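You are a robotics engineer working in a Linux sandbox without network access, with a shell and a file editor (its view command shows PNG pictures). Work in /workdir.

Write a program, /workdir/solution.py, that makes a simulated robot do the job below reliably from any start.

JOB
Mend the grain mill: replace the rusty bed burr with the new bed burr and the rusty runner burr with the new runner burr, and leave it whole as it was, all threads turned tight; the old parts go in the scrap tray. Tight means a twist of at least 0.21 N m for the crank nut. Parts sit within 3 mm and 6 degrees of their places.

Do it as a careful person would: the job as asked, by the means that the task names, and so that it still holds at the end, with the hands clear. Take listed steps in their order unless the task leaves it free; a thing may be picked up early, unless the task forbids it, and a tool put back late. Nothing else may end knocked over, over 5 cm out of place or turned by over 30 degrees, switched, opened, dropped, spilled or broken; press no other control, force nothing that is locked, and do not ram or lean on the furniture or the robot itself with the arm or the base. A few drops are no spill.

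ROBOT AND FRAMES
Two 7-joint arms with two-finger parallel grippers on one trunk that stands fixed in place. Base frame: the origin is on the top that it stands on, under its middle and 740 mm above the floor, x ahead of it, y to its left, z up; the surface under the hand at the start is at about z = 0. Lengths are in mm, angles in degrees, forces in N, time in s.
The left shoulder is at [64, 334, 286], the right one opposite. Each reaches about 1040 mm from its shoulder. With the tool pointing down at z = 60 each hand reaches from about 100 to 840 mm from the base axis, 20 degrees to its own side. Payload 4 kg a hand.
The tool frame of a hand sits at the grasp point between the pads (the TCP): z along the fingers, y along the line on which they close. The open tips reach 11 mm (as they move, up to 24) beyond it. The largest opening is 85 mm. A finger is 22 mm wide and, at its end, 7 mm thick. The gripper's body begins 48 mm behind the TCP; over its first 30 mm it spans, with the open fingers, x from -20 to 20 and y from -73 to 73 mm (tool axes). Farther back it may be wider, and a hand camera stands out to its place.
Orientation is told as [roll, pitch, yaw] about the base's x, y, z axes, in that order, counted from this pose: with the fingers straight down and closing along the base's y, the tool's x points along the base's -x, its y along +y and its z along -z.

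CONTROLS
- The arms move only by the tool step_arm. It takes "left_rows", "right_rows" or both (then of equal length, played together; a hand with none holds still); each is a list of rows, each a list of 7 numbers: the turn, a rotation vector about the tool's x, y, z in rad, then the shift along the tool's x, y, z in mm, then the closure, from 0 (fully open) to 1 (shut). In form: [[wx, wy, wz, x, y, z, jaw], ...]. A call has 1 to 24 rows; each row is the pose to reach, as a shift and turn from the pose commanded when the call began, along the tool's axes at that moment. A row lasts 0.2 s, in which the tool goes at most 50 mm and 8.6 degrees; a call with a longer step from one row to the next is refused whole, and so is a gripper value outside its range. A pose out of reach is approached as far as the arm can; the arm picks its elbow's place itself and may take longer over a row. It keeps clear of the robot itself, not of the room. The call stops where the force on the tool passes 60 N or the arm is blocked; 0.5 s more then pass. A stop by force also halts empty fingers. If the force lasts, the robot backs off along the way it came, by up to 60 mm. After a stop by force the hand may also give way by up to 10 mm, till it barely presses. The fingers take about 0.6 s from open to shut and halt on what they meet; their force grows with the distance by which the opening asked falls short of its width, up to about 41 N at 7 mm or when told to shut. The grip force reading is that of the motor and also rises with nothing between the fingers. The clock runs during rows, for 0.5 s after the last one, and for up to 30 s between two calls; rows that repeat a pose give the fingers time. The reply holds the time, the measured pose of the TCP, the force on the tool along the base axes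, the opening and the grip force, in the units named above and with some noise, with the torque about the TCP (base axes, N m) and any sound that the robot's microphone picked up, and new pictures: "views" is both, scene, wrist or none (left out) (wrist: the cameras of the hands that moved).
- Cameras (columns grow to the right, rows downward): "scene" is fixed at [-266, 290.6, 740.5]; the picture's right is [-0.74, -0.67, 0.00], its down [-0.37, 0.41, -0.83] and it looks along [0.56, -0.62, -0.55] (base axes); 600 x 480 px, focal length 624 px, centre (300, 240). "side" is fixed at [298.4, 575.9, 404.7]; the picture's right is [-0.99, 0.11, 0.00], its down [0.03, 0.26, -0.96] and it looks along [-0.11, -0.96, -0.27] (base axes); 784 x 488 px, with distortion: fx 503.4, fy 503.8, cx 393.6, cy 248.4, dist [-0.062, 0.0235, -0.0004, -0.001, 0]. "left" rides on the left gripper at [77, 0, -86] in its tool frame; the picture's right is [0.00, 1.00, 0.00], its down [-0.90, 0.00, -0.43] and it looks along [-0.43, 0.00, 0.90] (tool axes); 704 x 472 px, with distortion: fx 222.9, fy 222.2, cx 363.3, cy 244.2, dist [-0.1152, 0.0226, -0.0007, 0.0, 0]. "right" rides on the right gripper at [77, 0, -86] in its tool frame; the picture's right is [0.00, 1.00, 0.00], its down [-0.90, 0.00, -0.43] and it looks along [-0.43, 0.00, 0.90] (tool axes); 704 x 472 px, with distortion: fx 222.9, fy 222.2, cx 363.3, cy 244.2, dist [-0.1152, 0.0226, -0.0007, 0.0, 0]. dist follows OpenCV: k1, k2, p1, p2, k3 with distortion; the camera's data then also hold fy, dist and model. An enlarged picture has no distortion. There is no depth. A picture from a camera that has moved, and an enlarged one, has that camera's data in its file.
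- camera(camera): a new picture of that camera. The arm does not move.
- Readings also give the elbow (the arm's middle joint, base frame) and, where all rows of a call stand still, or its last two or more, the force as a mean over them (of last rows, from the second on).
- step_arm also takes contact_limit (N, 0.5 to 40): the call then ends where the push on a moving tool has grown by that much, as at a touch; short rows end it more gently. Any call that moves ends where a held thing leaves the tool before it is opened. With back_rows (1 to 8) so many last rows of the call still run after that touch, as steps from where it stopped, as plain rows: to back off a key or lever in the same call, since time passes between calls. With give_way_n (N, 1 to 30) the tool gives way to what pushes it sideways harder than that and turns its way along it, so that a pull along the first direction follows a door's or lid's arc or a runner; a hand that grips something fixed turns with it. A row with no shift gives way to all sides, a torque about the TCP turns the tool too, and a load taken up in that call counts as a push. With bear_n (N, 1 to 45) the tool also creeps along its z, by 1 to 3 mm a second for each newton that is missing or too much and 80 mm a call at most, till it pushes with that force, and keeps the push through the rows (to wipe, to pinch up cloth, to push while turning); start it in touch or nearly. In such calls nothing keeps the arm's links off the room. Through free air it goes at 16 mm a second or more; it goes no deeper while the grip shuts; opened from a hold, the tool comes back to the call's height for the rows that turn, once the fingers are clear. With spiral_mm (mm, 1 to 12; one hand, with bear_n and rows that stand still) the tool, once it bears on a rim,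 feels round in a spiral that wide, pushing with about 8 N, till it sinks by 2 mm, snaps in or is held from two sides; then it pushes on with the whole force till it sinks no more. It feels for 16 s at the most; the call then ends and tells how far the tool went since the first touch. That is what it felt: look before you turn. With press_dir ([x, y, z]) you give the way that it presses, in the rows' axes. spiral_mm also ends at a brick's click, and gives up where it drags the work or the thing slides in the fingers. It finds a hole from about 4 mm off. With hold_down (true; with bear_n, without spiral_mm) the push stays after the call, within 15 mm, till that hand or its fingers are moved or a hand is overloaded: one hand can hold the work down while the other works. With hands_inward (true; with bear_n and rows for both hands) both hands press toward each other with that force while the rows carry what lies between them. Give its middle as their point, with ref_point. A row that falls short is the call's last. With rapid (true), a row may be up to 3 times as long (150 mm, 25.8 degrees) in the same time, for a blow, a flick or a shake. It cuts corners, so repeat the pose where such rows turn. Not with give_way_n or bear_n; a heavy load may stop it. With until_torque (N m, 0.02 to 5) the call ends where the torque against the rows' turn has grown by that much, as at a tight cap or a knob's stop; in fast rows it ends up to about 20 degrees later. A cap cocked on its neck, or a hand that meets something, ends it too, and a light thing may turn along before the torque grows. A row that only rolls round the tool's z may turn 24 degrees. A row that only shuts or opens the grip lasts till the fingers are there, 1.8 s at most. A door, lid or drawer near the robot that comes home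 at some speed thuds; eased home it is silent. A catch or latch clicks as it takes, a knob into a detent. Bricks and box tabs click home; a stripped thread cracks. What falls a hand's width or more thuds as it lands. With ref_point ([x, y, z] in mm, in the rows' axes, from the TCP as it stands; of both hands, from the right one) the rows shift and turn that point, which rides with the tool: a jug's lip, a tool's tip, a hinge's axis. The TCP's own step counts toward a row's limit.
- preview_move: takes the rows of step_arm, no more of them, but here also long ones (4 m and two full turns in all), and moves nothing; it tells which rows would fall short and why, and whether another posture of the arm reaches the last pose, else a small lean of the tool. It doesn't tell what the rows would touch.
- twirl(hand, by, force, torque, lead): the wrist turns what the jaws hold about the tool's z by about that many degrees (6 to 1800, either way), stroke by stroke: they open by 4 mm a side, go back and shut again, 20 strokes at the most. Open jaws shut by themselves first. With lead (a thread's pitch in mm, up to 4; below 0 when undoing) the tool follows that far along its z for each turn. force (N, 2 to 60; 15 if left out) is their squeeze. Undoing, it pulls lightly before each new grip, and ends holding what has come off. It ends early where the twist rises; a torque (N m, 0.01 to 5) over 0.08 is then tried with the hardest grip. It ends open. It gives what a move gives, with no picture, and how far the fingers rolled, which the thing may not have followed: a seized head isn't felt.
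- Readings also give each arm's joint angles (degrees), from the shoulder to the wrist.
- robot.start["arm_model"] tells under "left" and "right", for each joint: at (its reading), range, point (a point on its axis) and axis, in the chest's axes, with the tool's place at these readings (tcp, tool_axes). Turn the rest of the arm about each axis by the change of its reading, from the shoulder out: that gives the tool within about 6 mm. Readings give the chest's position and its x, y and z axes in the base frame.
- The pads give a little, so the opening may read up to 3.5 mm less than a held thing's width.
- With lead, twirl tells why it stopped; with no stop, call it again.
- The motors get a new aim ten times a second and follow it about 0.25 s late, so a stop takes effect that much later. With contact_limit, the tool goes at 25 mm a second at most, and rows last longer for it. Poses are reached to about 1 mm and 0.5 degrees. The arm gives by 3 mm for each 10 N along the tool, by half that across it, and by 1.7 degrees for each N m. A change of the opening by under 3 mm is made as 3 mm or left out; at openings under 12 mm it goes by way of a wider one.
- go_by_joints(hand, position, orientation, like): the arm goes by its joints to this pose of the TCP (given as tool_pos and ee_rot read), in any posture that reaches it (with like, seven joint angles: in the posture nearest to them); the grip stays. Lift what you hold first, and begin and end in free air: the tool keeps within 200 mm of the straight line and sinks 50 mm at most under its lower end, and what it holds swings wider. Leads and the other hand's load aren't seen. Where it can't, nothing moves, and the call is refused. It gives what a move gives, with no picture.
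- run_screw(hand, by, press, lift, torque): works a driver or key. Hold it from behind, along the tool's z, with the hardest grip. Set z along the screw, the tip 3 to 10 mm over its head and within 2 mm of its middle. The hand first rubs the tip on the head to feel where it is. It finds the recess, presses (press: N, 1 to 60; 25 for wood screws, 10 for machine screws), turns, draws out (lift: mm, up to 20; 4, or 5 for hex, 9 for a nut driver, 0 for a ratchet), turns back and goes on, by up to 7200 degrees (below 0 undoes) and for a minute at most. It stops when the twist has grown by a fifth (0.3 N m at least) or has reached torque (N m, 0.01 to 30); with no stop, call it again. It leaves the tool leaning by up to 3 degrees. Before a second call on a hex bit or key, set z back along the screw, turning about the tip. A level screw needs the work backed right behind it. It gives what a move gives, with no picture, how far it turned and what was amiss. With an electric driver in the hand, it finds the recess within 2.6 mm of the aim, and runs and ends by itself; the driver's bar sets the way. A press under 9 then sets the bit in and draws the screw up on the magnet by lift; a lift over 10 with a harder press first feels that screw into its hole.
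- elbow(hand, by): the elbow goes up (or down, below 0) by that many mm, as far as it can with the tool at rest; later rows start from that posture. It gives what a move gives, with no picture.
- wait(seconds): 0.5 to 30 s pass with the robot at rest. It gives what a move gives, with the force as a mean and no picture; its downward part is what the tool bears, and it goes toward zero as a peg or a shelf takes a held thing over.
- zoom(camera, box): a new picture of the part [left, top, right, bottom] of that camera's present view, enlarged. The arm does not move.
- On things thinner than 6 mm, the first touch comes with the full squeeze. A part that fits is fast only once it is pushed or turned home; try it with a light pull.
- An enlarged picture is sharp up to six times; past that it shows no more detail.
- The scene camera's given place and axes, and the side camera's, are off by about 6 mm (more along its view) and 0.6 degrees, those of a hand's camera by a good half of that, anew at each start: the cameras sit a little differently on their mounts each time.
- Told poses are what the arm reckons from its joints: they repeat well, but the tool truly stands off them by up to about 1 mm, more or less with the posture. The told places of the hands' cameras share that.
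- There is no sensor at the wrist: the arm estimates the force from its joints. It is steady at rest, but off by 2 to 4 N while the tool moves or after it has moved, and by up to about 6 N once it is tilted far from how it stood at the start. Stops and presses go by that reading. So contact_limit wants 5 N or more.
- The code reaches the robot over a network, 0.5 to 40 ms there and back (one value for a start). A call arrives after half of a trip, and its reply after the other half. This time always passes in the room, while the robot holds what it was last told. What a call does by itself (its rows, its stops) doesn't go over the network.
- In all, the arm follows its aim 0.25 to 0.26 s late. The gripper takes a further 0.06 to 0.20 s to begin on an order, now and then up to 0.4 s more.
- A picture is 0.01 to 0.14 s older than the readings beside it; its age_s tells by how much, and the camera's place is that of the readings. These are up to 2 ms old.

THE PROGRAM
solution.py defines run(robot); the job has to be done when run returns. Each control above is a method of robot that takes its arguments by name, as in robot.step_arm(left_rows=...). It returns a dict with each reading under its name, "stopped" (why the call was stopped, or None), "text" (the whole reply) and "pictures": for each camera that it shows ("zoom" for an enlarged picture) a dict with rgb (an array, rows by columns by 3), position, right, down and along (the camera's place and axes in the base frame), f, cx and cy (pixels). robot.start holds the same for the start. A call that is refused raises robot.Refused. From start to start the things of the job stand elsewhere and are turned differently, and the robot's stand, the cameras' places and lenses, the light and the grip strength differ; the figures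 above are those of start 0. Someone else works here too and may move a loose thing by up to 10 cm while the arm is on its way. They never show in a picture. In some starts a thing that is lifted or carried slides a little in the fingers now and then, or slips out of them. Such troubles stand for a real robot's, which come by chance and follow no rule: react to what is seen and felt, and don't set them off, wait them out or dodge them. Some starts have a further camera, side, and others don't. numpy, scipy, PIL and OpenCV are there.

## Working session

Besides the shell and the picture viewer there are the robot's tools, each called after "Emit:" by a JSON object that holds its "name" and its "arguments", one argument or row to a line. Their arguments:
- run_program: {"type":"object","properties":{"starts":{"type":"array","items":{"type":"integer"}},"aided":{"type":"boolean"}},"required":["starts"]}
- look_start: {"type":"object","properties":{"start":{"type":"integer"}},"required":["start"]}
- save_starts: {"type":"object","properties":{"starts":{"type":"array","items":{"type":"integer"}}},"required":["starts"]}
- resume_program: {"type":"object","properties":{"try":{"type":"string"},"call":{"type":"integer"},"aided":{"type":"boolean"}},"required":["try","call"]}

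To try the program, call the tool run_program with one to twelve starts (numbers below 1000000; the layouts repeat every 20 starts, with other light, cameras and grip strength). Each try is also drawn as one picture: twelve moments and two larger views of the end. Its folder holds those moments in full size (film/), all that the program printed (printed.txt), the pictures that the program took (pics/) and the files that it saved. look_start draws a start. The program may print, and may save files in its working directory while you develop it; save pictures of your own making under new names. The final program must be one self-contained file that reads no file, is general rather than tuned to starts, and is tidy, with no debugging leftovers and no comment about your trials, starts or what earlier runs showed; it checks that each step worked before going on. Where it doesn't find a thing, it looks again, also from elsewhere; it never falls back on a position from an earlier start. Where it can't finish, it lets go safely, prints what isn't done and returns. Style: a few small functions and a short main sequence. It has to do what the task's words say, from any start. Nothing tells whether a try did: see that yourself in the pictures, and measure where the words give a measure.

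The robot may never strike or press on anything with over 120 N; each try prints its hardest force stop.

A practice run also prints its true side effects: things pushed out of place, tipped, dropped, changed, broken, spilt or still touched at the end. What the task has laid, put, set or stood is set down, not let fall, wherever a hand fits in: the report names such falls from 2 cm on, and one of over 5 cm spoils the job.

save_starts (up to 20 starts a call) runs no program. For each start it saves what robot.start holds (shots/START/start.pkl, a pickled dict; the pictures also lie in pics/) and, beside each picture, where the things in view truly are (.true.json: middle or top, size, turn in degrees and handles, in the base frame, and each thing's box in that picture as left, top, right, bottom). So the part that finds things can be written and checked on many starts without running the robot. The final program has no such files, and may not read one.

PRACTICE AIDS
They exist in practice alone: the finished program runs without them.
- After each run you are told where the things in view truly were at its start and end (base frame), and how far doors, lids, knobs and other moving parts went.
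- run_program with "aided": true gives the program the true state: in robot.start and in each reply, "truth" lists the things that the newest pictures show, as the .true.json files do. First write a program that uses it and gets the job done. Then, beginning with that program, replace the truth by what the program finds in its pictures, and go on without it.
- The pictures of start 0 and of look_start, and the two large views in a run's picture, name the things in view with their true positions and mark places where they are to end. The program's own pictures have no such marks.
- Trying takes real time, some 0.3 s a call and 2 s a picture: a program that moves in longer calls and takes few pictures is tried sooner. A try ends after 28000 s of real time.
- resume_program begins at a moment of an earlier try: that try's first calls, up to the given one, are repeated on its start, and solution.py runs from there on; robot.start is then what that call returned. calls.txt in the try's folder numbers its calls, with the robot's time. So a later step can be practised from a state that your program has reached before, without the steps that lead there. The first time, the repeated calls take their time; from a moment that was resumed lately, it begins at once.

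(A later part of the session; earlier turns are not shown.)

```bash
cd /workdir; ls; wc -l src/*.py
```

```text
build.py
calib_test.py
dims.py
ex1.py
ex2.py
ex3.py
ex4.py
ex5.py
ex6.py
lg.py
lib0.py
lib1.py
mockall.sh
mont.py
pics
runs
shots
solution.py
src
start0
stats.py
summ.py
t_coarse.py
t_fit.py
t_hold.py
t_mock.py
t_moved.py
t_survey.py
t_tray.py
tl.py
tmp
viz.py
   86 src/a_base.py
   47 src/a_dev.py
   87 src/b_vision.py
   87 src/c_fit.py
  168 src/d_parts.py
  138 src/e_arm.py
  234 src/f_bench.py
  363 src/g_handle.py
  227 src/h_job.py
 1437 total
```

```bash
cd /workdir; cp -r src tmp/src_v3; cat src/a_base.py src/a_dev.py src/b_vision.py src/c_fit.py
```

```text
"""Mend the grain mill: swap both rusty burrs for the new ones and put it together again.

Lengths are in mm and angles in degrees, in the base frame. A pose is a 4 x 4 matrix. A part's
frame lies at the middle of its underside. A hand's heading is the way that its camera stands
out, and its tilt is how far the fingers point that way.
"""
from dataclasses import dataclass, field
from itertools import product

import cv2
import numpy as np
from scipy.optimize import least_squares
from scipy.spatial.transform import Rotation

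UP = np.array([0.0, 0.0, 1.0])
TIP_Z = 189.0      # top of the spindle
PLATE_Z = 81.0     # top of the mill's box
CELL = 2.5         # of the table maps
GRID_X, GRID_Y = np.meshgrid(np.arange(-100, 760, CELL), np.arange(-680, 680, CELL))


class Failed(Exception):
    """A step went wrong; it may work when it is started anew."""


class Hopeless(Exception):
    """The job cannot be finished."""


# ---------------------------------------------------------------- geometry

def wrap(angle, period=360):
    return (angle + period / 2) % period - period / 2


def unit(heading):
    return np.array([np.cos(np.radians(heading)), np.sin(np.radians(heading)), 0.0])


def bearing(vector):
    return np.degrees(np.arctan2(vector[1], vector[0]))


def pose(position, yaw=0.0, pitch=0.0, roll=0.0):
    matrix = np.eye(4)
    matrix[:3, :3] = Rotation.from_euler("xyz", [roll, pitch, yaw], degrees=True).as_matrix()
    matrix[:3, 3] = position
    return matrix


def tool_pose(position, heading, tilt=0.0, roll=0.0):
    return pose(position, heading + 180, tilt, roll) @ np.diag([-1.0, 1.0, -1.0, 1.0])


def tool_angles(tool):
    """Heading, tilt and roll of a tool pose."""
    roll, tilt, yaw = Rotation.from_matrix(tool[:3, :3] * [-1, 1, -1]).as_euler("xyz", degrees=True)
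    return yaw + 180, tilt, roll


def shifted(matrix, by):
    return pose(by) @ matrix


def apply(matrix, points):
    return points @ matrix[:3, :3].T + matrix[:3, 3]


def yaw_of(matrix):
    return bearing(matrix[:3, 0])


def lean_of(matrix):
    return np.degrees(np.arccos(np.clip(matrix[2, 2], -1, 1)))


def likeness(tools, tool):
    """1 for the same pose, and little once it is 50 mm or 25 degrees away."""
    cosine = (np.einsum("...ij,ij->...", tools[..., :3, :3], tool[:3, :3]) - 1) / 2
    return np.exp(-((tools - tool)[..., :3, 3] ** 2).sum(-1) / 35 ** 2 - 20 * (1 - cosine))


def gap(a, b):
    """Level distance between two poses."""
    return np.linalg.norm(a[:2, 3] - b[:2, 3])

import time, pickle
_T0 = time.time(); _LOG = open("log.txt", "w"); _TRUTH = {}; _N = [0, 0]; _LAST = [None]
def LOG(*a): print(*a, file=_LOG, flush=True)
def P(m): return "(%.1f %.1f %.1f y%.1f l%.1f)" % (*m[:3, 3], yaw_of(m), lean_of(m))
def LOGCALL(arm, control, a):
    r = arm.reading; g = lambda k: r[arm.side + "_" + k]; _N[0] += 1
    opt = " ".join(f"{k}={v}" for k, v in a.items() if k in ("contact_limit", "bear_n", "spiral_mm", "until_torque", "give_way_n"))
    ex = " | ".join(l for l in r["text"].split("\n") if not l.startswith(("left_", "right_", "chest", "t:", "left joints", "right joints", "stopped")))
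    n = len(a.get(arm.side + "_rows", []))
    LOG("  #%d [%d] t%.1f" % (_N[0], time.time() - _T0, r["t"]), arm.side[0], control[:5], n, opt, "p", g("tool_pos"), "r", g("ee_rot"), "F", g("contact_force"), "Tz", g("wrist_torque")[2], "w", g("grip_width"), "gf", g("finger_force"), "q", [int(v) for v in g("joint angles")], (r["stopped"] or "")[:90], ex[:300])
def LOGPIC(arm, r):
    _N[0] += 1; _LAST[0] = r.get("truth")
    for t in r.get("truth") or []:
        if t and "centre" in t: _TRUTH[t["name"]] = t
def TRUE(part):
    t = _TRUTH.get({"hopper": "mill hopper", "crank": "mill crank"}.get(part.name, part.name), None)
    if not t: return ""
    c = np.array(t["centre"], float) - [0, 0, part.height / 2]
    if part.name == "crank": c -= 41 * unit(t["yaw"])
    return "TRUE (%.1f %.1f %.1f y%.0f l%.0f)" % (*c, t["yaw"], t["tilt"])
def SAVE(n, a): cv2.imwrite(n, a.astype(np.uint8) * 255)
def OVER(view, outline, where, text, guess, arm):
    pickle.dump(dict(picture={k: v for k, v in view.picture.items() if k != "rgb"}, mount=arm.mount, guess=guess, found=where, text=text, tool=arm.tool, hold=arm.hold if arm.part else None, truth=_LAST[0]), open("s%03d.pkl" % _N[0], "wb"))
    im = view.rgb[:, :, ::-1].copy(); _N[1] += 1
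    for u in view.project(apply(where, outline[:, :3])): cv2.circle(im, tuple(int(x) for x in np.round(np.clip(u, -99, 9999) * 16)), 20, (255, 255, 0), -1, cv2.LINE_AA, 4)
    cv2.putText(im, "#%d %s" % (_N[0], text), (5, im.shape[0] - 10), 0, 0.8, (255, 255, 255), 2)
    cv2.imwrite("o%03d.jpg" % _N[0], im)
    LOG("      pic #%d" % _N[0], "mount", np.round(view.position - view.picture["position"], 2).tolist())
def EXTRA(arm):
    for cam in (arm.side, "scene"):
        r = arm.robot.camera(camera=cam); LOGPIC(arm, r)
    LOG("EXTRA #%d" % _N[0], [(n, t["centre"], t["yaw"], t["tilt"]) for n, t in _TRUTH.items() if n.split()[0] in ("mill", "new", "rusty", "crank")])
def STAGE(bench, action, part):
    LOG("=====", action.__name__, part.name, "after call", _N[0], "t", bench.left.reading["t"])
    state = dict(mill=bench.mill, tray=bench.tray, bare=bench.bare, others=bench.others, mount=bench.left.mount, parts=[(p.pose, p.yaw) for p in bench.parts])
    pickle.dump(state, open("state_%s_%s.pkl" % (action.__name__, part.name.replace(" ", "_")), "wb"))
def EXAMINED(bench, part, point, views, score, found):
    LOG("examined", part.name, "%.2f" % score, np.round(point), P(found) if views else None, "middle", np.round(apply(found, part.height / 2 * UP)) if views else None, _TRUTH.get({"hopper": "mill hopper", "crank": "mill crank"}.get(part.name, part.name)))
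    pickle.dump(dict(pictures=[v.picture for v in views], mount=bench.left.mount, point=point, name=part.name, found=found, score=score, truth=dict(_TRUTH), mill=bench.mill), open("e%03d.pkl" % _N[0], "wb"))
    ims = []
    for v in views:
        im = v.rgb[:, :, ::-1].copy()
        for u in v.project(apply(found, part.outline[:, :3])): cv2.circle(im, tuple(int(x) for x in np.round(np.clip(u, -99, 9999) * 16)), 24, (255, 255, 0), -1, cv2.LINE_AA, 4)
        ims.append(cv2.resize(im, (int(im.shape[1] * 400 / im.shape[0]), 400), interpolation=cv2.INTER_AREA))
    if ims: cv2.imwrite("e%03d.jpg" % _N[0], cv2.putText(np.hstack(ims), "#%d %s %.2f" % (_N[0], part.name, score), (5, 390), 0, 0.8, (255, 255, 255), 2))
def SEARCHED(bench, part, view):
    pickle.dump(dict(picture=view.picture, mount=bench.left.mount, name=part.name, truth=dict(_TRUTH), mill=bench.mill, others=bench.others, tray=bench.tray, parts=[(p.pose, p.missing) for p in bench.parts]), open("w%03d.pkl" % _N[0], "wb"))
# ---------------------------------------------------------------- pictures

def ramp(value, low, high):
    return np.clip((value - low) / (high - low), 0, 1)


def colour_maps(rgb):
    """How much each pixel looks like each material, from 0 to 1."""
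    red, green, blue = np.log(rgb.astype(np.float32) + 6).transpose(2, 0, 1)
    u, v, light = red - green, green - blue, rgb.max(2).astype(np.float32)
    grey = ramp(u + v, 0.45, 0.3) * ramp(u, -0.25, -0.15)
    wood = ramp(u + v, 0.3, 0.45) * ramp(u, 0.66, 0.56) * ramp(v / np.maximum(u, 0.01), 0.7, 0.9)
    wood *= ramp(v / np.maximum(u, 0.01), 3.4, 2.8) * ramp(light, 20, 35)
    return {"wood": wood, "steel": grey * ramp(light, 25, 45), "paper": grey * ramp(light, 110, 150),
            "green": ramp(u, -0.12, -0.25), "black": ramp(light, 60, 35),
            "brass": ramp(v, 0.7, 0.9) * ramp(u, 0.6, 0.5), "rust": ramp(u, 0.55, 0.7) * ramp(light, 40, 60)}


class View:
    """A picture with its camera; mount is that camera's error as a shift and a turn."""

    def __init__(self, picture, mount=np.zeros(6)):
        self.picture, self.rgb, self.colours = picture, picture["rgb"], None
        axes = np.array([picture[key] for key in ("right", "down", "along")], float).T
        self.position = picture["position"] + axes @ mount[:3]
        self.axes = axes @ Rotation.from_rotvec(np.radians(mount[3:])).as_matrix()

    def project(self, points):
        local = (points - self.position) @ self.axes
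        flat = local[..., :2] / np.maximum(local[..., 2:], 1e-3)
        if self.picture.get("dist") is not None:
            k1, k2 = self.picture["dist"][:2]
            r2 = np.minimum((flat ** 2).sum(-1, keepdims=True), 9)
            flat = flat * (1 + k1 * r2 + k2 * r2 ** 2)
        focal = [self.picture["f"], self.picture.get("fy", self.picture["f"])]
        return flat * focal + [self.picture["cx"], self.picture["cy"]]

    def scale(self, point):
        """Pixels to the mm at a point."""
        return self.picture["f"] / ((point - self.position) @ self.axes[:, 2])

    def sample(self, image, pixels):
        return cv2.remap(image, np.clip(pixels, -9, 9999).astype(np.float32), None, cv2.INTER_LINEAR)

    def shows(self, colour, points):
        """How much a 2-D array of points looks like a material."""
        self.colours = self.colours or colour_maps(self.rgb)
        return self.sample(self.colours[colour], self.project(points))

    def plane(self, colour, z):
        return self.shows(colour, np.dstack([GRID_X, GRID_Y, np.full_like(GRID_X, z)]))


def ring(inner, outer):
    return lambda x, y: (np.hypot(x, y) >= inner) & (np.hypot(x, y) <= outer)


def strip(x0, x1, y0, y1):
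    return lambda x, y: (x >= x0) & (x <= x1) & (abs(y) >= y0) & (abs(y) <= y1)


def match(views, marks, yaws=(0,), allowed=True, agree=1):
    """Best place on the table for marks (material, height, shape, weight): its score and pose.

    The score of a place is the mean over the `agree` views that show it best.
    """
    every = np.s_[::2, ::2] if len(yaws) * len(views) > 40 else np.s_[:, :]
    planes = [[view.plane(colour, z)[every].copy() for colour, z, _, _ in marks] for view in views]
    x, y = (grid[every] for grid in np.meshgrid(*[np.arange(-104, 105) * CELL] * 2))
    allowed, best = np.broadcast_to(allowed, GRID_X.shape)[every], (-np.inf, None)
    for yaw in yaws:
        c, s, _ = unit(yaw)
        masks = [shape(c * x + s * y, c * y - s * x) for _, _, shape, _ in marks]
        used = np.maximum(abs(x), abs(y)) <= np.maximum(abs(x), abs(y))[np.any(masks, 0)].max()
        kernels = [mask[used].reshape(used.any(0).sum(), -1) * mark[3] / mask.sum() for mask, mark in zip(masks, marks)]
        scores = [sum(cv2.filter2D(plane, -1, kernel, borderType=cv2.BORDER_CONSTANT)
                      for plane, kernel in zip(maps, kernels)) for maps in planes]
        score = np.where(allowed, np.sort(scores, 0)[-agree:].mean(0), -1)
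        at = np.unravel_index(score.argmax(), score.shape)
        if score[at] > best[0]:
            best = (float(score[at]), pose([GRID_X[every][at], GRID_Y[every][at], 0], yaw))
    return best


def around(place, radius):
    return np.hypot(GRID_X - place[0, 3], GRID_Y - place[1, 3]) < radius

# ---------------------------------------------------------------- fitting outlines
# An outline has a row for each point on an edge: the point, the edge's direction and the normals
# of the two faces that meet there. The point shows if one of those is turned to the camera.

def circle(radius, z, face=1, side=0, count=40):
    out = np.array([unit(a) for a in np.arange(count) * 360 / count])
    return np.hstack([out * radius + z * UP, np.cross(UP, out), np.tile(face * UP, (count, 1)), side * out])


def line(start, end, face=1, count=10):
    way = np.subtract(end, start)
    return np.array([[*(start + way * k), *(way / np.linalg.norm(way)), *(face * UP), 0, 0, 0]
                     for k in np.linspace(0.08, 0.92, count)])


def box(length, width, z, face=1, count=10):
    corners = np.array([[1, 1, 1], [-1, 1, 1], [-1, -1, 1], [1, -1, 1]]) * [length / 2, width / 2, z]
    return np.vstack([line(corners[i - 1], corners[i], face, count) for i in range(4)])


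def carried(poses, points):
    """The points as each of the poses places them."""
    return points @ poses[:, :3, :3].transpose(0, 2, 1) + poses[:, None, :3, 3]


def edge_meter(view, outline, near, blur):
    """A function that tells how well the outline lies on the picture's edges, for many poses near a point."""
    sigma = max(blur * view.scale(near), 0.8)
    image = cv2.GaussianBlur(np.log(view.rgb.astype(np.float32) + 25), (0, 0), sigma)
    gx, gy = (cv2.Sobel(image, -1, *d, scale=sigma / 8) for d in ((1, 0), (0, 1)))
    tensor = np.dstack([(gx * gx).sum(2), (gx * gy).sum(2), (gy * gy).sum(2)])
    points, ways, *normals = np.split(outline, 4, axis=1)

    def meter(poses):
        eyes = np.einsum("kij,ki->kj", poses[:, :3, :3], view.position - poses[:, :3, 3])
        shown = np.any([eyes @ normal.T > (points * normal).sum(1) for normal in normals], 0)
        pixels = view.project(carried(poses, points))
        way = view.project(carried(poses, points + ways)) - pixels
        tx, ty = (way / (np.linalg.norm(way, axis=2, keepdims=True) + 1e-9)).transpose(2, 0, 1)
        xx, xy, yy = view.sample(tensor, pixels).transpose(2, 0, 1)
        across = np.sqrt(np.maximum(ty * ty * xx - 2 * tx * ty * xy + tx * tx * yy, 0))
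        along = np.sqrt(np.maximum(tx * tx * xx + 2 * tx * ty * xy + ty * ty * yy, 0))
        return (shown * np.maximum(across - along, 0) / (across + 0.08)).sum(1) / np.maximum(shown.sum(1), 1)
    return lambda poses: np.concatenate([meter(some) for some in np.array_split(poses, len(poses) // 1000 + 1)])


def varied(poses, changes, pivot=np.zeros(3)):
    """Poses shifted (first three columns) and turned (last three) about a point of their own frame."""
    changes = np.array(changes, float)
    result = np.broadcast_to(poses, (len(changes), 4, 4)).copy()
    middles = carried(result, pivot)[:, 0] + changes[:, :3]
    result[:, :3, :3] = Rotation.from_rotvec(np.radians(changes[:, 3:])).as_matrix() @ result[:, :3, :3]
    result[:, :3, 3] = middles - result[:, :3, :3] @ pivot
    return result


def fit(view, outline, guess, span=10.0, turn=0.0):
    """Slide an outline over the picture, within span and turn of the guess: its score and pose."""
    rough = max(span / 12, 0.3)
    for blur, reach, swing in ((rough, span, turn), (0.4, 1.5 * rough, turn), (0.18, 0.5, min(turn, 3)),
                               (0.18, 0.12, min(turn, 0.6))):
        steps = np.linspace(-reach, reach, 25 if reach == span else 9)
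        yaws = np.linspace(-swing, swing, 31 if swing > 3 else 9 if swing else 1)
        poses = varied(guess, [[x, y, 0, 0, 0, yaw] for x in steps for y in steps for yaw in yaws])
        scores = edge_meter(view, outline, guess[:3, 3], blur)(poses)
        guess = poses[scores.argmax()]
    return float(scores.max()), guess


def fit_freely(views, part, point):
    """Fit a part that lies near a point in any attitude to several pictures: its score and pose."""
    random, count = np.random.default_rng(0), 16000
    poses = np.tile(np.eye(4), (count, 1, 1))
    poses[:, :3, :3] = Rotation.from_quat(random.normal(size=(count, 4))).as_matrix()
    poses[::3] = [pose([0, 0, 0], yaw) for yaw in random.uniform(0, 360, len(poses[::3]))]
    poses[:, :3, 3] = point + random.normal(size=(count, 3)) * [10, 10, 14] - poses[:, :3, :3] @ part.middle
    for blur, keep, brood in ((3, 200, 1), (3, 100, 30), (2, 40, 60), (1.4, 15, 120), (1, 8, 200), (0.6, 4, 300),
                              (0.4, 2, 400), (0.3, 1, 400)):
        changes = random.normal(size=(len(poses), brood, 6)) * blur * np.repeat([1.2, 3], 3)
        changes *= random.uniform(size=(1, brood, 1)) * (np.arange(brood) > 0)[:, None]
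        poses = varied(np.repeat(poses, brood, 0), changes.reshape(-1, 6), part.middle)
        edges = np.mean([edge_meter(view, part.outline, point, blur)(poses) for view in views], 0)
        colour = np.mean([view.shows(part.colour, carried(poses, part.core)).mean(1) for view in views], 0)
        scores = (edges * (0.2 + 0.8 * colour)).reshape(-1, brood)
        best = np.argsort(-scores.max(1))[:keep]
        poses = poses.reshape(-1, brood, 4, 4)[best, scores[best].argmax(1)]
    return float(scores.max()), poses[0]
```

```bash
cd /workdir; cat src/d_parts.py src/e_arm.py
```

```text
# ---------------------------------------------------------------- the things

@dataclass(eq=False)
class Handle:
    """A cylinder of a part that the fingers can take."""
    width: float
    tip_z: float        # height of the fingertips over its foot
    foot: np.ndarray = field(default_factory=lambda: np.eye(4))
    headings: tuple = tuple(range(0, 360, 10))
    tilts: tuple = tuple(range(-117, 118, 9))

    def grips(self, **choice):
        """Tool poses on it, in the part's frame, for all or the chosen headings and tilts."""
        found, tip = [], finger_reach(self.width)
        for tilt in choice.get("tilts", self.tilts):
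            tool = tool_pose([0, 0, 0], 0, tilt)
            on_axis = apply(tool, np.array([-np.clip(tilt / 9, -7, 7), 0, tip - max(abs(tilt) - 27, 0) / 9]))
            lowest = apply(tool, np.array([[-11, 0, tip], [11, 0, tip]]))[:, 2].min()
            found.append(shifted(tool, [-on_axis[0], -on_axis[1], self.tip_z - lowest]))
        turns = np.array([self.foot @ pose([0, 0, 0], heading) for heading in choice.get("headings", self.headings)])
        return (turns[:, None] @ found).reshape(-1, 4, 4)


@dataclass(eq=False)
class Part:
    name: str
    colour: str
    seat_z: float       # height of its underside in the mill
    handles: list       # the first is the one to mount it by
    tilts: tuple        # of the hand that mounts it; a tilt lets the spindle pass the palm
    period: float       # the turn after which it looks the same, 0 if it is round
    solids: list        # upright prisms: x, half length, radius, height
    outline: np.ndarray
    pose: np.ndarray = None
    missing: bool = False   # then pose is only where it was last believed to be
    yaw: float = 0.0        # of its seat

    @property
    def height(self):
        return max(solid[3] for solid in self.solids)

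    @property
    def radius(self):
        return self.solids[0][2]

    @property
    def core(self):
        """Points inside it."""
        return np.array([[x + a * np.cos(k), 0, height * (k % 3 + 1) / 4] + 0.7 * radius * unit(15 * k)
                         for x, a, radius, height in self.solids[:2] for k in range(24)])

    @property
    def middle(self):
        return self.solids[0][3] / 2 * UP

    def hull(self, where):
        """Its outermost points at a pose."""
        return apply(where, np.vstack([self.outline[:, :3], [[x + a + radius, 0, 0] for x, a, radius, _ in self.solids]]))

    def underside(self, where):
        return self.hull(where)[:, 2].min()

    def lose(self, where, how):
        self.pose, self.missing = where, True
        raise Failed(f"the {self.name} {how}")


def both_ways(width, tip_z, height):
    return [Handle(width, tip_z), Handle(width, tip_z, pose(height * UP, pitch=180))]


def bed_burr(name, colour):
    outline = np.vstack([circle(28.8, 12, 1, 1), circle(29, 0, -1, 1), box(18.5, 18.5, 12), box(18.5, 18.5, 0, -1)])
    return Part(name, colour, 92, both_ways(58, 1.2, 12), (27,), 90, [(0, 0, 29, 12)], outline)


def runner_burr(name, colour):
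    outline = np.vstack([circle(28.6, 12, 1, 1), circle(29, 0, -1, 1, 20), circle(10, 58, 1, 1, 20), box(14, 14, 68),
                         circle(4.4, 68, count=20), circle(4.4, 0, -1, count=10)])
    return Part(name, colour, 104, [Handle(20, 31)], (38, 20, 0), 90, [(0, 0, 29, 12), (0, 0, 10, 68)], outline)


def mill_hopper():
    outline = np.vstack([circle(28.5, 77, 1, 1), circle(25.7, 77), circle(39, 0, -1, 1)])
    return Part("hopper", "green", PLATE_Z, [Handle(57, 58)], (0,), 0, [(0, 0, 39, 77)], outline)


def mill_crank():
    faces = [[circle(15, z, face, face < 0), box(14.5, 14.5, z, face)] for z, face in ((12, 1), (0, -1))]
    bar = [line([18, 8 * side, z], [70, 6.5 * side, z], face) for side in (-1, 1) for z, face in ((7, 1), (0, -1))]
    handles = [Handle(30, 2, headings=(-10, 0, 10), tilts=(0, 14, 28)),
               Handle(30, 2, headings=(165, 180, 195), tilts=(0, -14, -28)), Handle(22, 14, pose([85, 0, 0]))]
    solids = [(0, 0, 15, 12), (45, 33, 8, 8), (85, 0, 11, 40)]
    return Part("crank", "black", 162, handles, (0,), 360, solids, np.vstack([*faces[0], *faces[1], *bar]))


def crank_nut():
    outline = np.vstack([circle(4.3, 15), circle(14.3, 15, 1, 1), circle(4.3, 0, -1), circle(14.3, 0, -1, 1)])
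    return Part("crank nut", "brass", 174, both_ways(29, 3.5, 15), (0,), 0, [(0, 0, 14.5, 15)], outline)


def frame(length, width, band):
    return lambda x, y: strip(-length - band, length + band, 0, width + band)(x, y) & ~strip(-length, length, 0, width)(x, y)


TIP = np.vstack([circle(3, 0), circle(4, -1, count=20)])
TRAY_RIM = box(199, 119, 22, count=20)
DISC_MARKS = [("steel", 12, ring(15, 27), 1), ("steel", 4, ring(34, 44), -1)]
MILL_MARKS = [("green", PLATE_Z, strip(-58, 58, 0, 58), 0.7), ("green", PLATE_Z, frame(68, 68, 20), -0.4),
              ("brass", TIP_Z, ring(5, 12), 0.3)]
TRAY_MARKS = [("steel", 10, strip(-88, 88, 0, 48), 0.7), ("steel", 15, frame(106, 66, 16), -0.7),
              ("wood", 10, strip(-88, 88, 0, 48), -0.3), ("wood", 15, frame(106, 66, 16), 0.3)]
LEAFLET_MARKS = [("paper", 8, strip(4, 16, 0, 205), 0.5), ("paper", 45, strip(30, 36, 0, 205), 0.2),
                 ("wood", 0, strip(-22, -6, 0, 205), 0.3), ("paper", 0, strip(-22, -6, 0, 205), -0.3),
                 ("paper", 8, strip(4, 16, 220, 250), -0.3), ("paper", 45, strip(30, 36, 220, 250), -0.2)]

# Obstacles are upright prisms with rounded corners: x, y, half length, half width, radius, height.
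MILL_SOLIDS = [(0, 0, 80, 80, 0, 18), (0, 0, 64, 64, 0, PLATE_Z), (0, 0, 0, 0, 33, 92), (0, 0, 0, 0, 13, 104),
               (0, 0, 0, 0, 4, TIP_Z)]
TRAY_SOLIDS = [(0, 59, 100, 0, 2, 22), (0, -59, 100, 0, 2, 22), (99, 0, 0, 60, 2, 22), (-99, 0, 0, 60, 2, 22)]
LEAFLET_SOLIDS = [(100 + 9 * k, 0, 100 - 9 * k, 212, 0, 25 * k + 18) for k in range(11)]
TRUNK_SOLIDS = [(60, 330, 0, 0, 50, 999), (60, -330, 0, 0, 50, 999), (0, 0, 0, 0, 48, 110), (-20, 0, 90, 35, 0, 130),
                (-60, 0, 65, 0, 22, 200), (-80, 0, 65, 0, 22, 300), (-100, 0, 65, 0, 22, 999)]


def placed(where, solids):
    """Solids in the base frame: x, y, half length, half width, radius, top, yaw."""
    return [(*apply(where, np.array([x, y, 0.0]))[:2], a, b, radius, where[2, 3] + height, yaw_of(where))
            for x, y, a, b, radius, height in solids]


def bounds(part):
    """A part as obstacles."""
    if lean_of(part.pose) < 10:
        return placed(part.pose, [(x, 0, a, 0, radius, height) for x, a, radius, height in part.solids])
    points = part.hull(part.pose)
    middle, radius = cv2.minEnclosingCircle(points[:, :2].astype(np.float32))
    return [(*middle, 0, 0, radius, points[:, 2].max(), 0)]


def beside(points, obstacles):
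    """Level distance from each point to each obstacle."""
    x, y, a, b, radius, _, yaw = np.array(obstacles, np.float32).T
    dx, dy = points[..., :1] - x, points[..., 1:2] - y
    c, s = np.cos(np.radians(yaw)), np.sin(np.radians(yaw))
    return np.hypot(np.maximum(abs(c * dx + s * dy) - a, 0), np.maximum(abs(c * dy - s * dx) - b, 0)) - radius


def clearance(tools, balls, obstacles):
    """Least room between the obstacles and balls (x, y, z, radius, half height) that ride with each tool pose."""
    points = carried(tools, balls[:, :3]).astype(np.float32)
    over = points[..., 2:] - balls[:, 4:] - np.array(obstacles)[:, 5]
    return np.maximum(beside(points, obstacles) - balls[:, 3:4], over).min((1, 2))


def finger_reach(width):
    return np.interp(width, [17, 29, 42, 59, 72, 85], [24.7, 24, 22.6, 19.6, 16, 11])


def hand_balls(width):
    """The hand and wrist as balls in the tool frame; the first is the camera."""
    tip, half = finger_reach(width), width / 2
    balls = [(77, 0, -100, 28), (0, 0, -62, 20), (0, 0, -100, 42), (0, 0, -135, 42)]
    balls += [(0, 0, z, 48) for z in range(-170, -330, -38)]
    for side in (-1, 1):
        balls += [(x, side * (half + 4), tip - back, 4) for x in (-7, 7) for back in (4, 15, 27)]
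        balls += [(0, side * (half + 12), tip - 42, 13), (0, side * (half / 2 + 32), -62, 20), (45, side * 20, -160, 32)]
    return np.array([(*ball, ball[3]) for ball in balls], float)
# ---------------------------------------------------------------- an arm

TIME_LIMIT = 1800.0
UPPER_ARM, FOREARM, HAND = 420.8, 314.3, 309.5


class Arm:
    def __init__(self, robot, side):
        self.robot, self.side, self.reading = robot, side, robot.start
        self.sign = 1 if side == "left" else -1
        self.shoulder = np.array([*robot.start["arm_model"][side]["point"][0][:2], 0]) + robot.start["chest position"]
        self.mount = np.zeros(6)
        self.opening = 85.0
        self.part, self.hold = None, None   # what it holds, and its pose in the tool frame
        self.width = 0.0                    # of that part between the fingers
        self.parked = self.slipped = False
        self.refused = []                   # tool poses that it could not get to
        self.start_tool = self.tool

    def read(self, name):
        return np.array(self.reading[f"{self.side}_{name}"], float)

    @property
    def tool(self):
        roll, tilt, yaw = self.read("ee_rot")
        return tool_pose(self.read("tool_pos"), yaw + 180, tilt, roll)

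    def call(self, control, **arguments):
        """Run a control that moves the arm; tells whether it was stopped early."""
        self.reading = getattr(self.robot, control)(**arguments)
        LOGCALL(self, control, arguments)  # DEV
        if self.part and not self.feels(self.width):
            part, self.part, self.slipped = self.part, None, True
            part.lose(self.tool @ self.hold, "slipped in the fingers")
        return bool(self.reading["stopped"])

    def feels(self, width):
        return abs(self.read("grip_width") - width + 1) < 3.5 and self.read("finger_force") > 10

    def rows(self, tools):
        steps = np.linalg.inv(self.tool) @ np.array(tools)
        turns = Rotation.from_matrix(steps[:, :3, :3]).as_rotvec()
        return [[*map(float, turn), *map(float, step[:3, 3]), 1 - self.opening / 85] for turn, step in zip(turns, steps)]

    def step(self, rows, **options):
        return self.call("step_arm", **{f"{self.side}_rows": rows}, **options)

    def polar(self, tool):
        heading, tilt, roll = tool_angles(tool)
        offset = tool[:3, 3] - self.shoulder
        return np.array([bearing(offset), np.hypot(*offset[:2]), tool[2, 3], wrap(heading - bearing(offset)), tilt, roll])

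    def from_polar(self, azimuth, radius, z, turn=0.0, tilt=0.0, roll=0.0):
        return tool_pose(self.shoulder * [1, 1, 0] + radius * unit(azimuth) + z * UP, azimuth + turn, tilt, roll)

    def path(self, corners, stride, swing=7.6):
        """Poses through the corners, on arcs round the shoulder and never twisting the wrist past its back."""
        poses = []
        for start, end in zip(corners, corners[1:]):
            a, b = self.polar(start), self.polar(end)
            d = b - a
            length = np.linalg.norm([np.radians(d[0]) * max(a[1], b[1]), d[1], d[2]])
            count = int(max(length / stride, np.linalg.norm([d[0] + d[3], d[4], d[5]]) / swing)) + 1
            poses += [self.from_polar(*(a + d * k / count)) for k in range(1, count + 1)]
        return poses

    def move(self, *corners, stride=40.0, **options):
        """Go through the corners; tells whether the hand was stopped or fell short."""
        poses = self.path([self.tool, *[corner for corner in corners for _ in range(2)][:-1]], stride)
        for first in range(0, len(poses), 22):
            some = poses[first:first + 22]
            if self.step(self.rows(some), **options) or np.linalg.norm((self.tool - some[-1])[:3, 3]) > 8:
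                return True
        return False

    def settle(self, tool):
        """Take out what is left of the way to a pose."""
        if np.linalg.norm(self.tool[:3, 3] - tool[:3, 3]) > 1.3:
            self.move(tool, stride=10)

    def rise(self, by, stride=20.0):
        return self.move(shifted(self.tool, by * UP), stride=stride)

    def grip(self, opening):
        self.opening = float(np.clip(opening, 0, 85))
        self.step([[0, 0, 0, 0, 0, 0, 1 - self.opening / 85]] * 2)

    def reach(self, tools):
        """Margin of each tool pose to the ends of the arm's reach, to its easy turns and to the mast."""
        wrists = tools[:, :3, 3] - HAND * tools[:, :3, 2] - self.shoulder
        distance, azimuth = np.linalg.norm(wrists, axis=1), bearing(wrists.T)
        sag = np.arccos(np.clip((distance ** 2 + FOREARM ** 2 - UPPER_ARM ** 2) / (2 * distance * FOREARM), -1, 1))
        slope = np.arcsin(wrists[:, 2] / distance) - sag
        forearms = [np.cos(slope) * np.cos(np.radians(azimuth)), np.cos(slope) * np.sin(np.radians(azimuth)), np.sin(slope)]
        bend = np.degrees(np.arccos(np.clip((forearms * tools[:, :3, 2].T).sum(0), -1, 1)))
        turn = wrap(bearing(tools[:, :3, 0].T) - azimuth)
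        past_mast = np.where(-self.sign * wrists[:, 1] > 300, 45 + wrists[:, 0] * 330 / (abs(wrists[:, 1]) + 1), 99)
        level = np.minimum(400 * (0.42 - abs(tools[:, 2, 1])), 600 * (-0.12 - tools[:, 2, 2]))
        return np.min([distance - 258, 716 - distance, 125 - abs(turn), 3 * (118 - bend), past_mast, level], 0) / 2

    def trust(self, tools):
        """Near 0 for tool poses like one that it could not get to, else 1."""
        return np.prod([np.ones(tools.shape[:-2]), *(1 - likeness(tools, tool) for tool in self.refused)], 0)

    def can_follow(self, *corners):
        paths = (self.path([self.tool, *corners], stride, stride / 4) for stride in (120, 180, 270, 400, 999))
        rows = self.rows(next(path for path in paths if len(path) <= 24))
        try:
            answer = self.robot.preview_move(**{f"{self.side}_rows": rows})["text"]
        except self.robot.Refused as refusal:
            answer = str(refusal)
        LOGPIC(self, {}), LOG("preview", len(rows), answer[:300])  # DEV
        return "every row is in reach" in answer

    def unfold(self, azimuth, radius, z):
        """Go high over the table, with the elbow up and the wrist untwisted."""
        self.refused.clear()
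        self.call("go_by_joints", hand=self.side, position=self.from_polar(azimuth, radius, z)[:3, 3].tolist(),
                  orientation=[0, 0, float(wrap(azimuth + 180))], like=[-self.sign * azimuth, 0, 0, 90, 0, 90, 0])

    def look(self):
        reply = self.robot.camera(camera=self.side)
        LOGPIC(self, reply)  # DEV
        return View(reply["pictures"][self.side], self.mount)

    def zoom(self, points, margin):
        """An enlarged picture of these points, or None if they are out of view."""
        moved, lens = self.tool @ np.linalg.inv(self.start_tool), self.robot.start["pictures"][self.side]
        axes = {key: moved[:3, :3] @ lens[key] for key in ("right", "down", "along")}
        view = View({**lens, **axes, "position": apply(moved, np.array(lens["position"]))}, self.mount)
        pixels, pad = view.project(points), margin * view.scale(points.mean(0))
        low = np.maximum(pixels.min(0) - pad, 0)
        high = np.minimum(pixels.max(0) + pad, np.array(view.rgb.shape[1::-1]) - 1)
        if pad < 0 or (high - low).min() < 8:
            return None
        reply = self.robot.zoom(camera=self.side, box=[int(v) for v in (*low, *high)])
        LOGPIC(self, reply)  # DEV
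        return View(reply["pictures"]["zoom"], self.mount)
```

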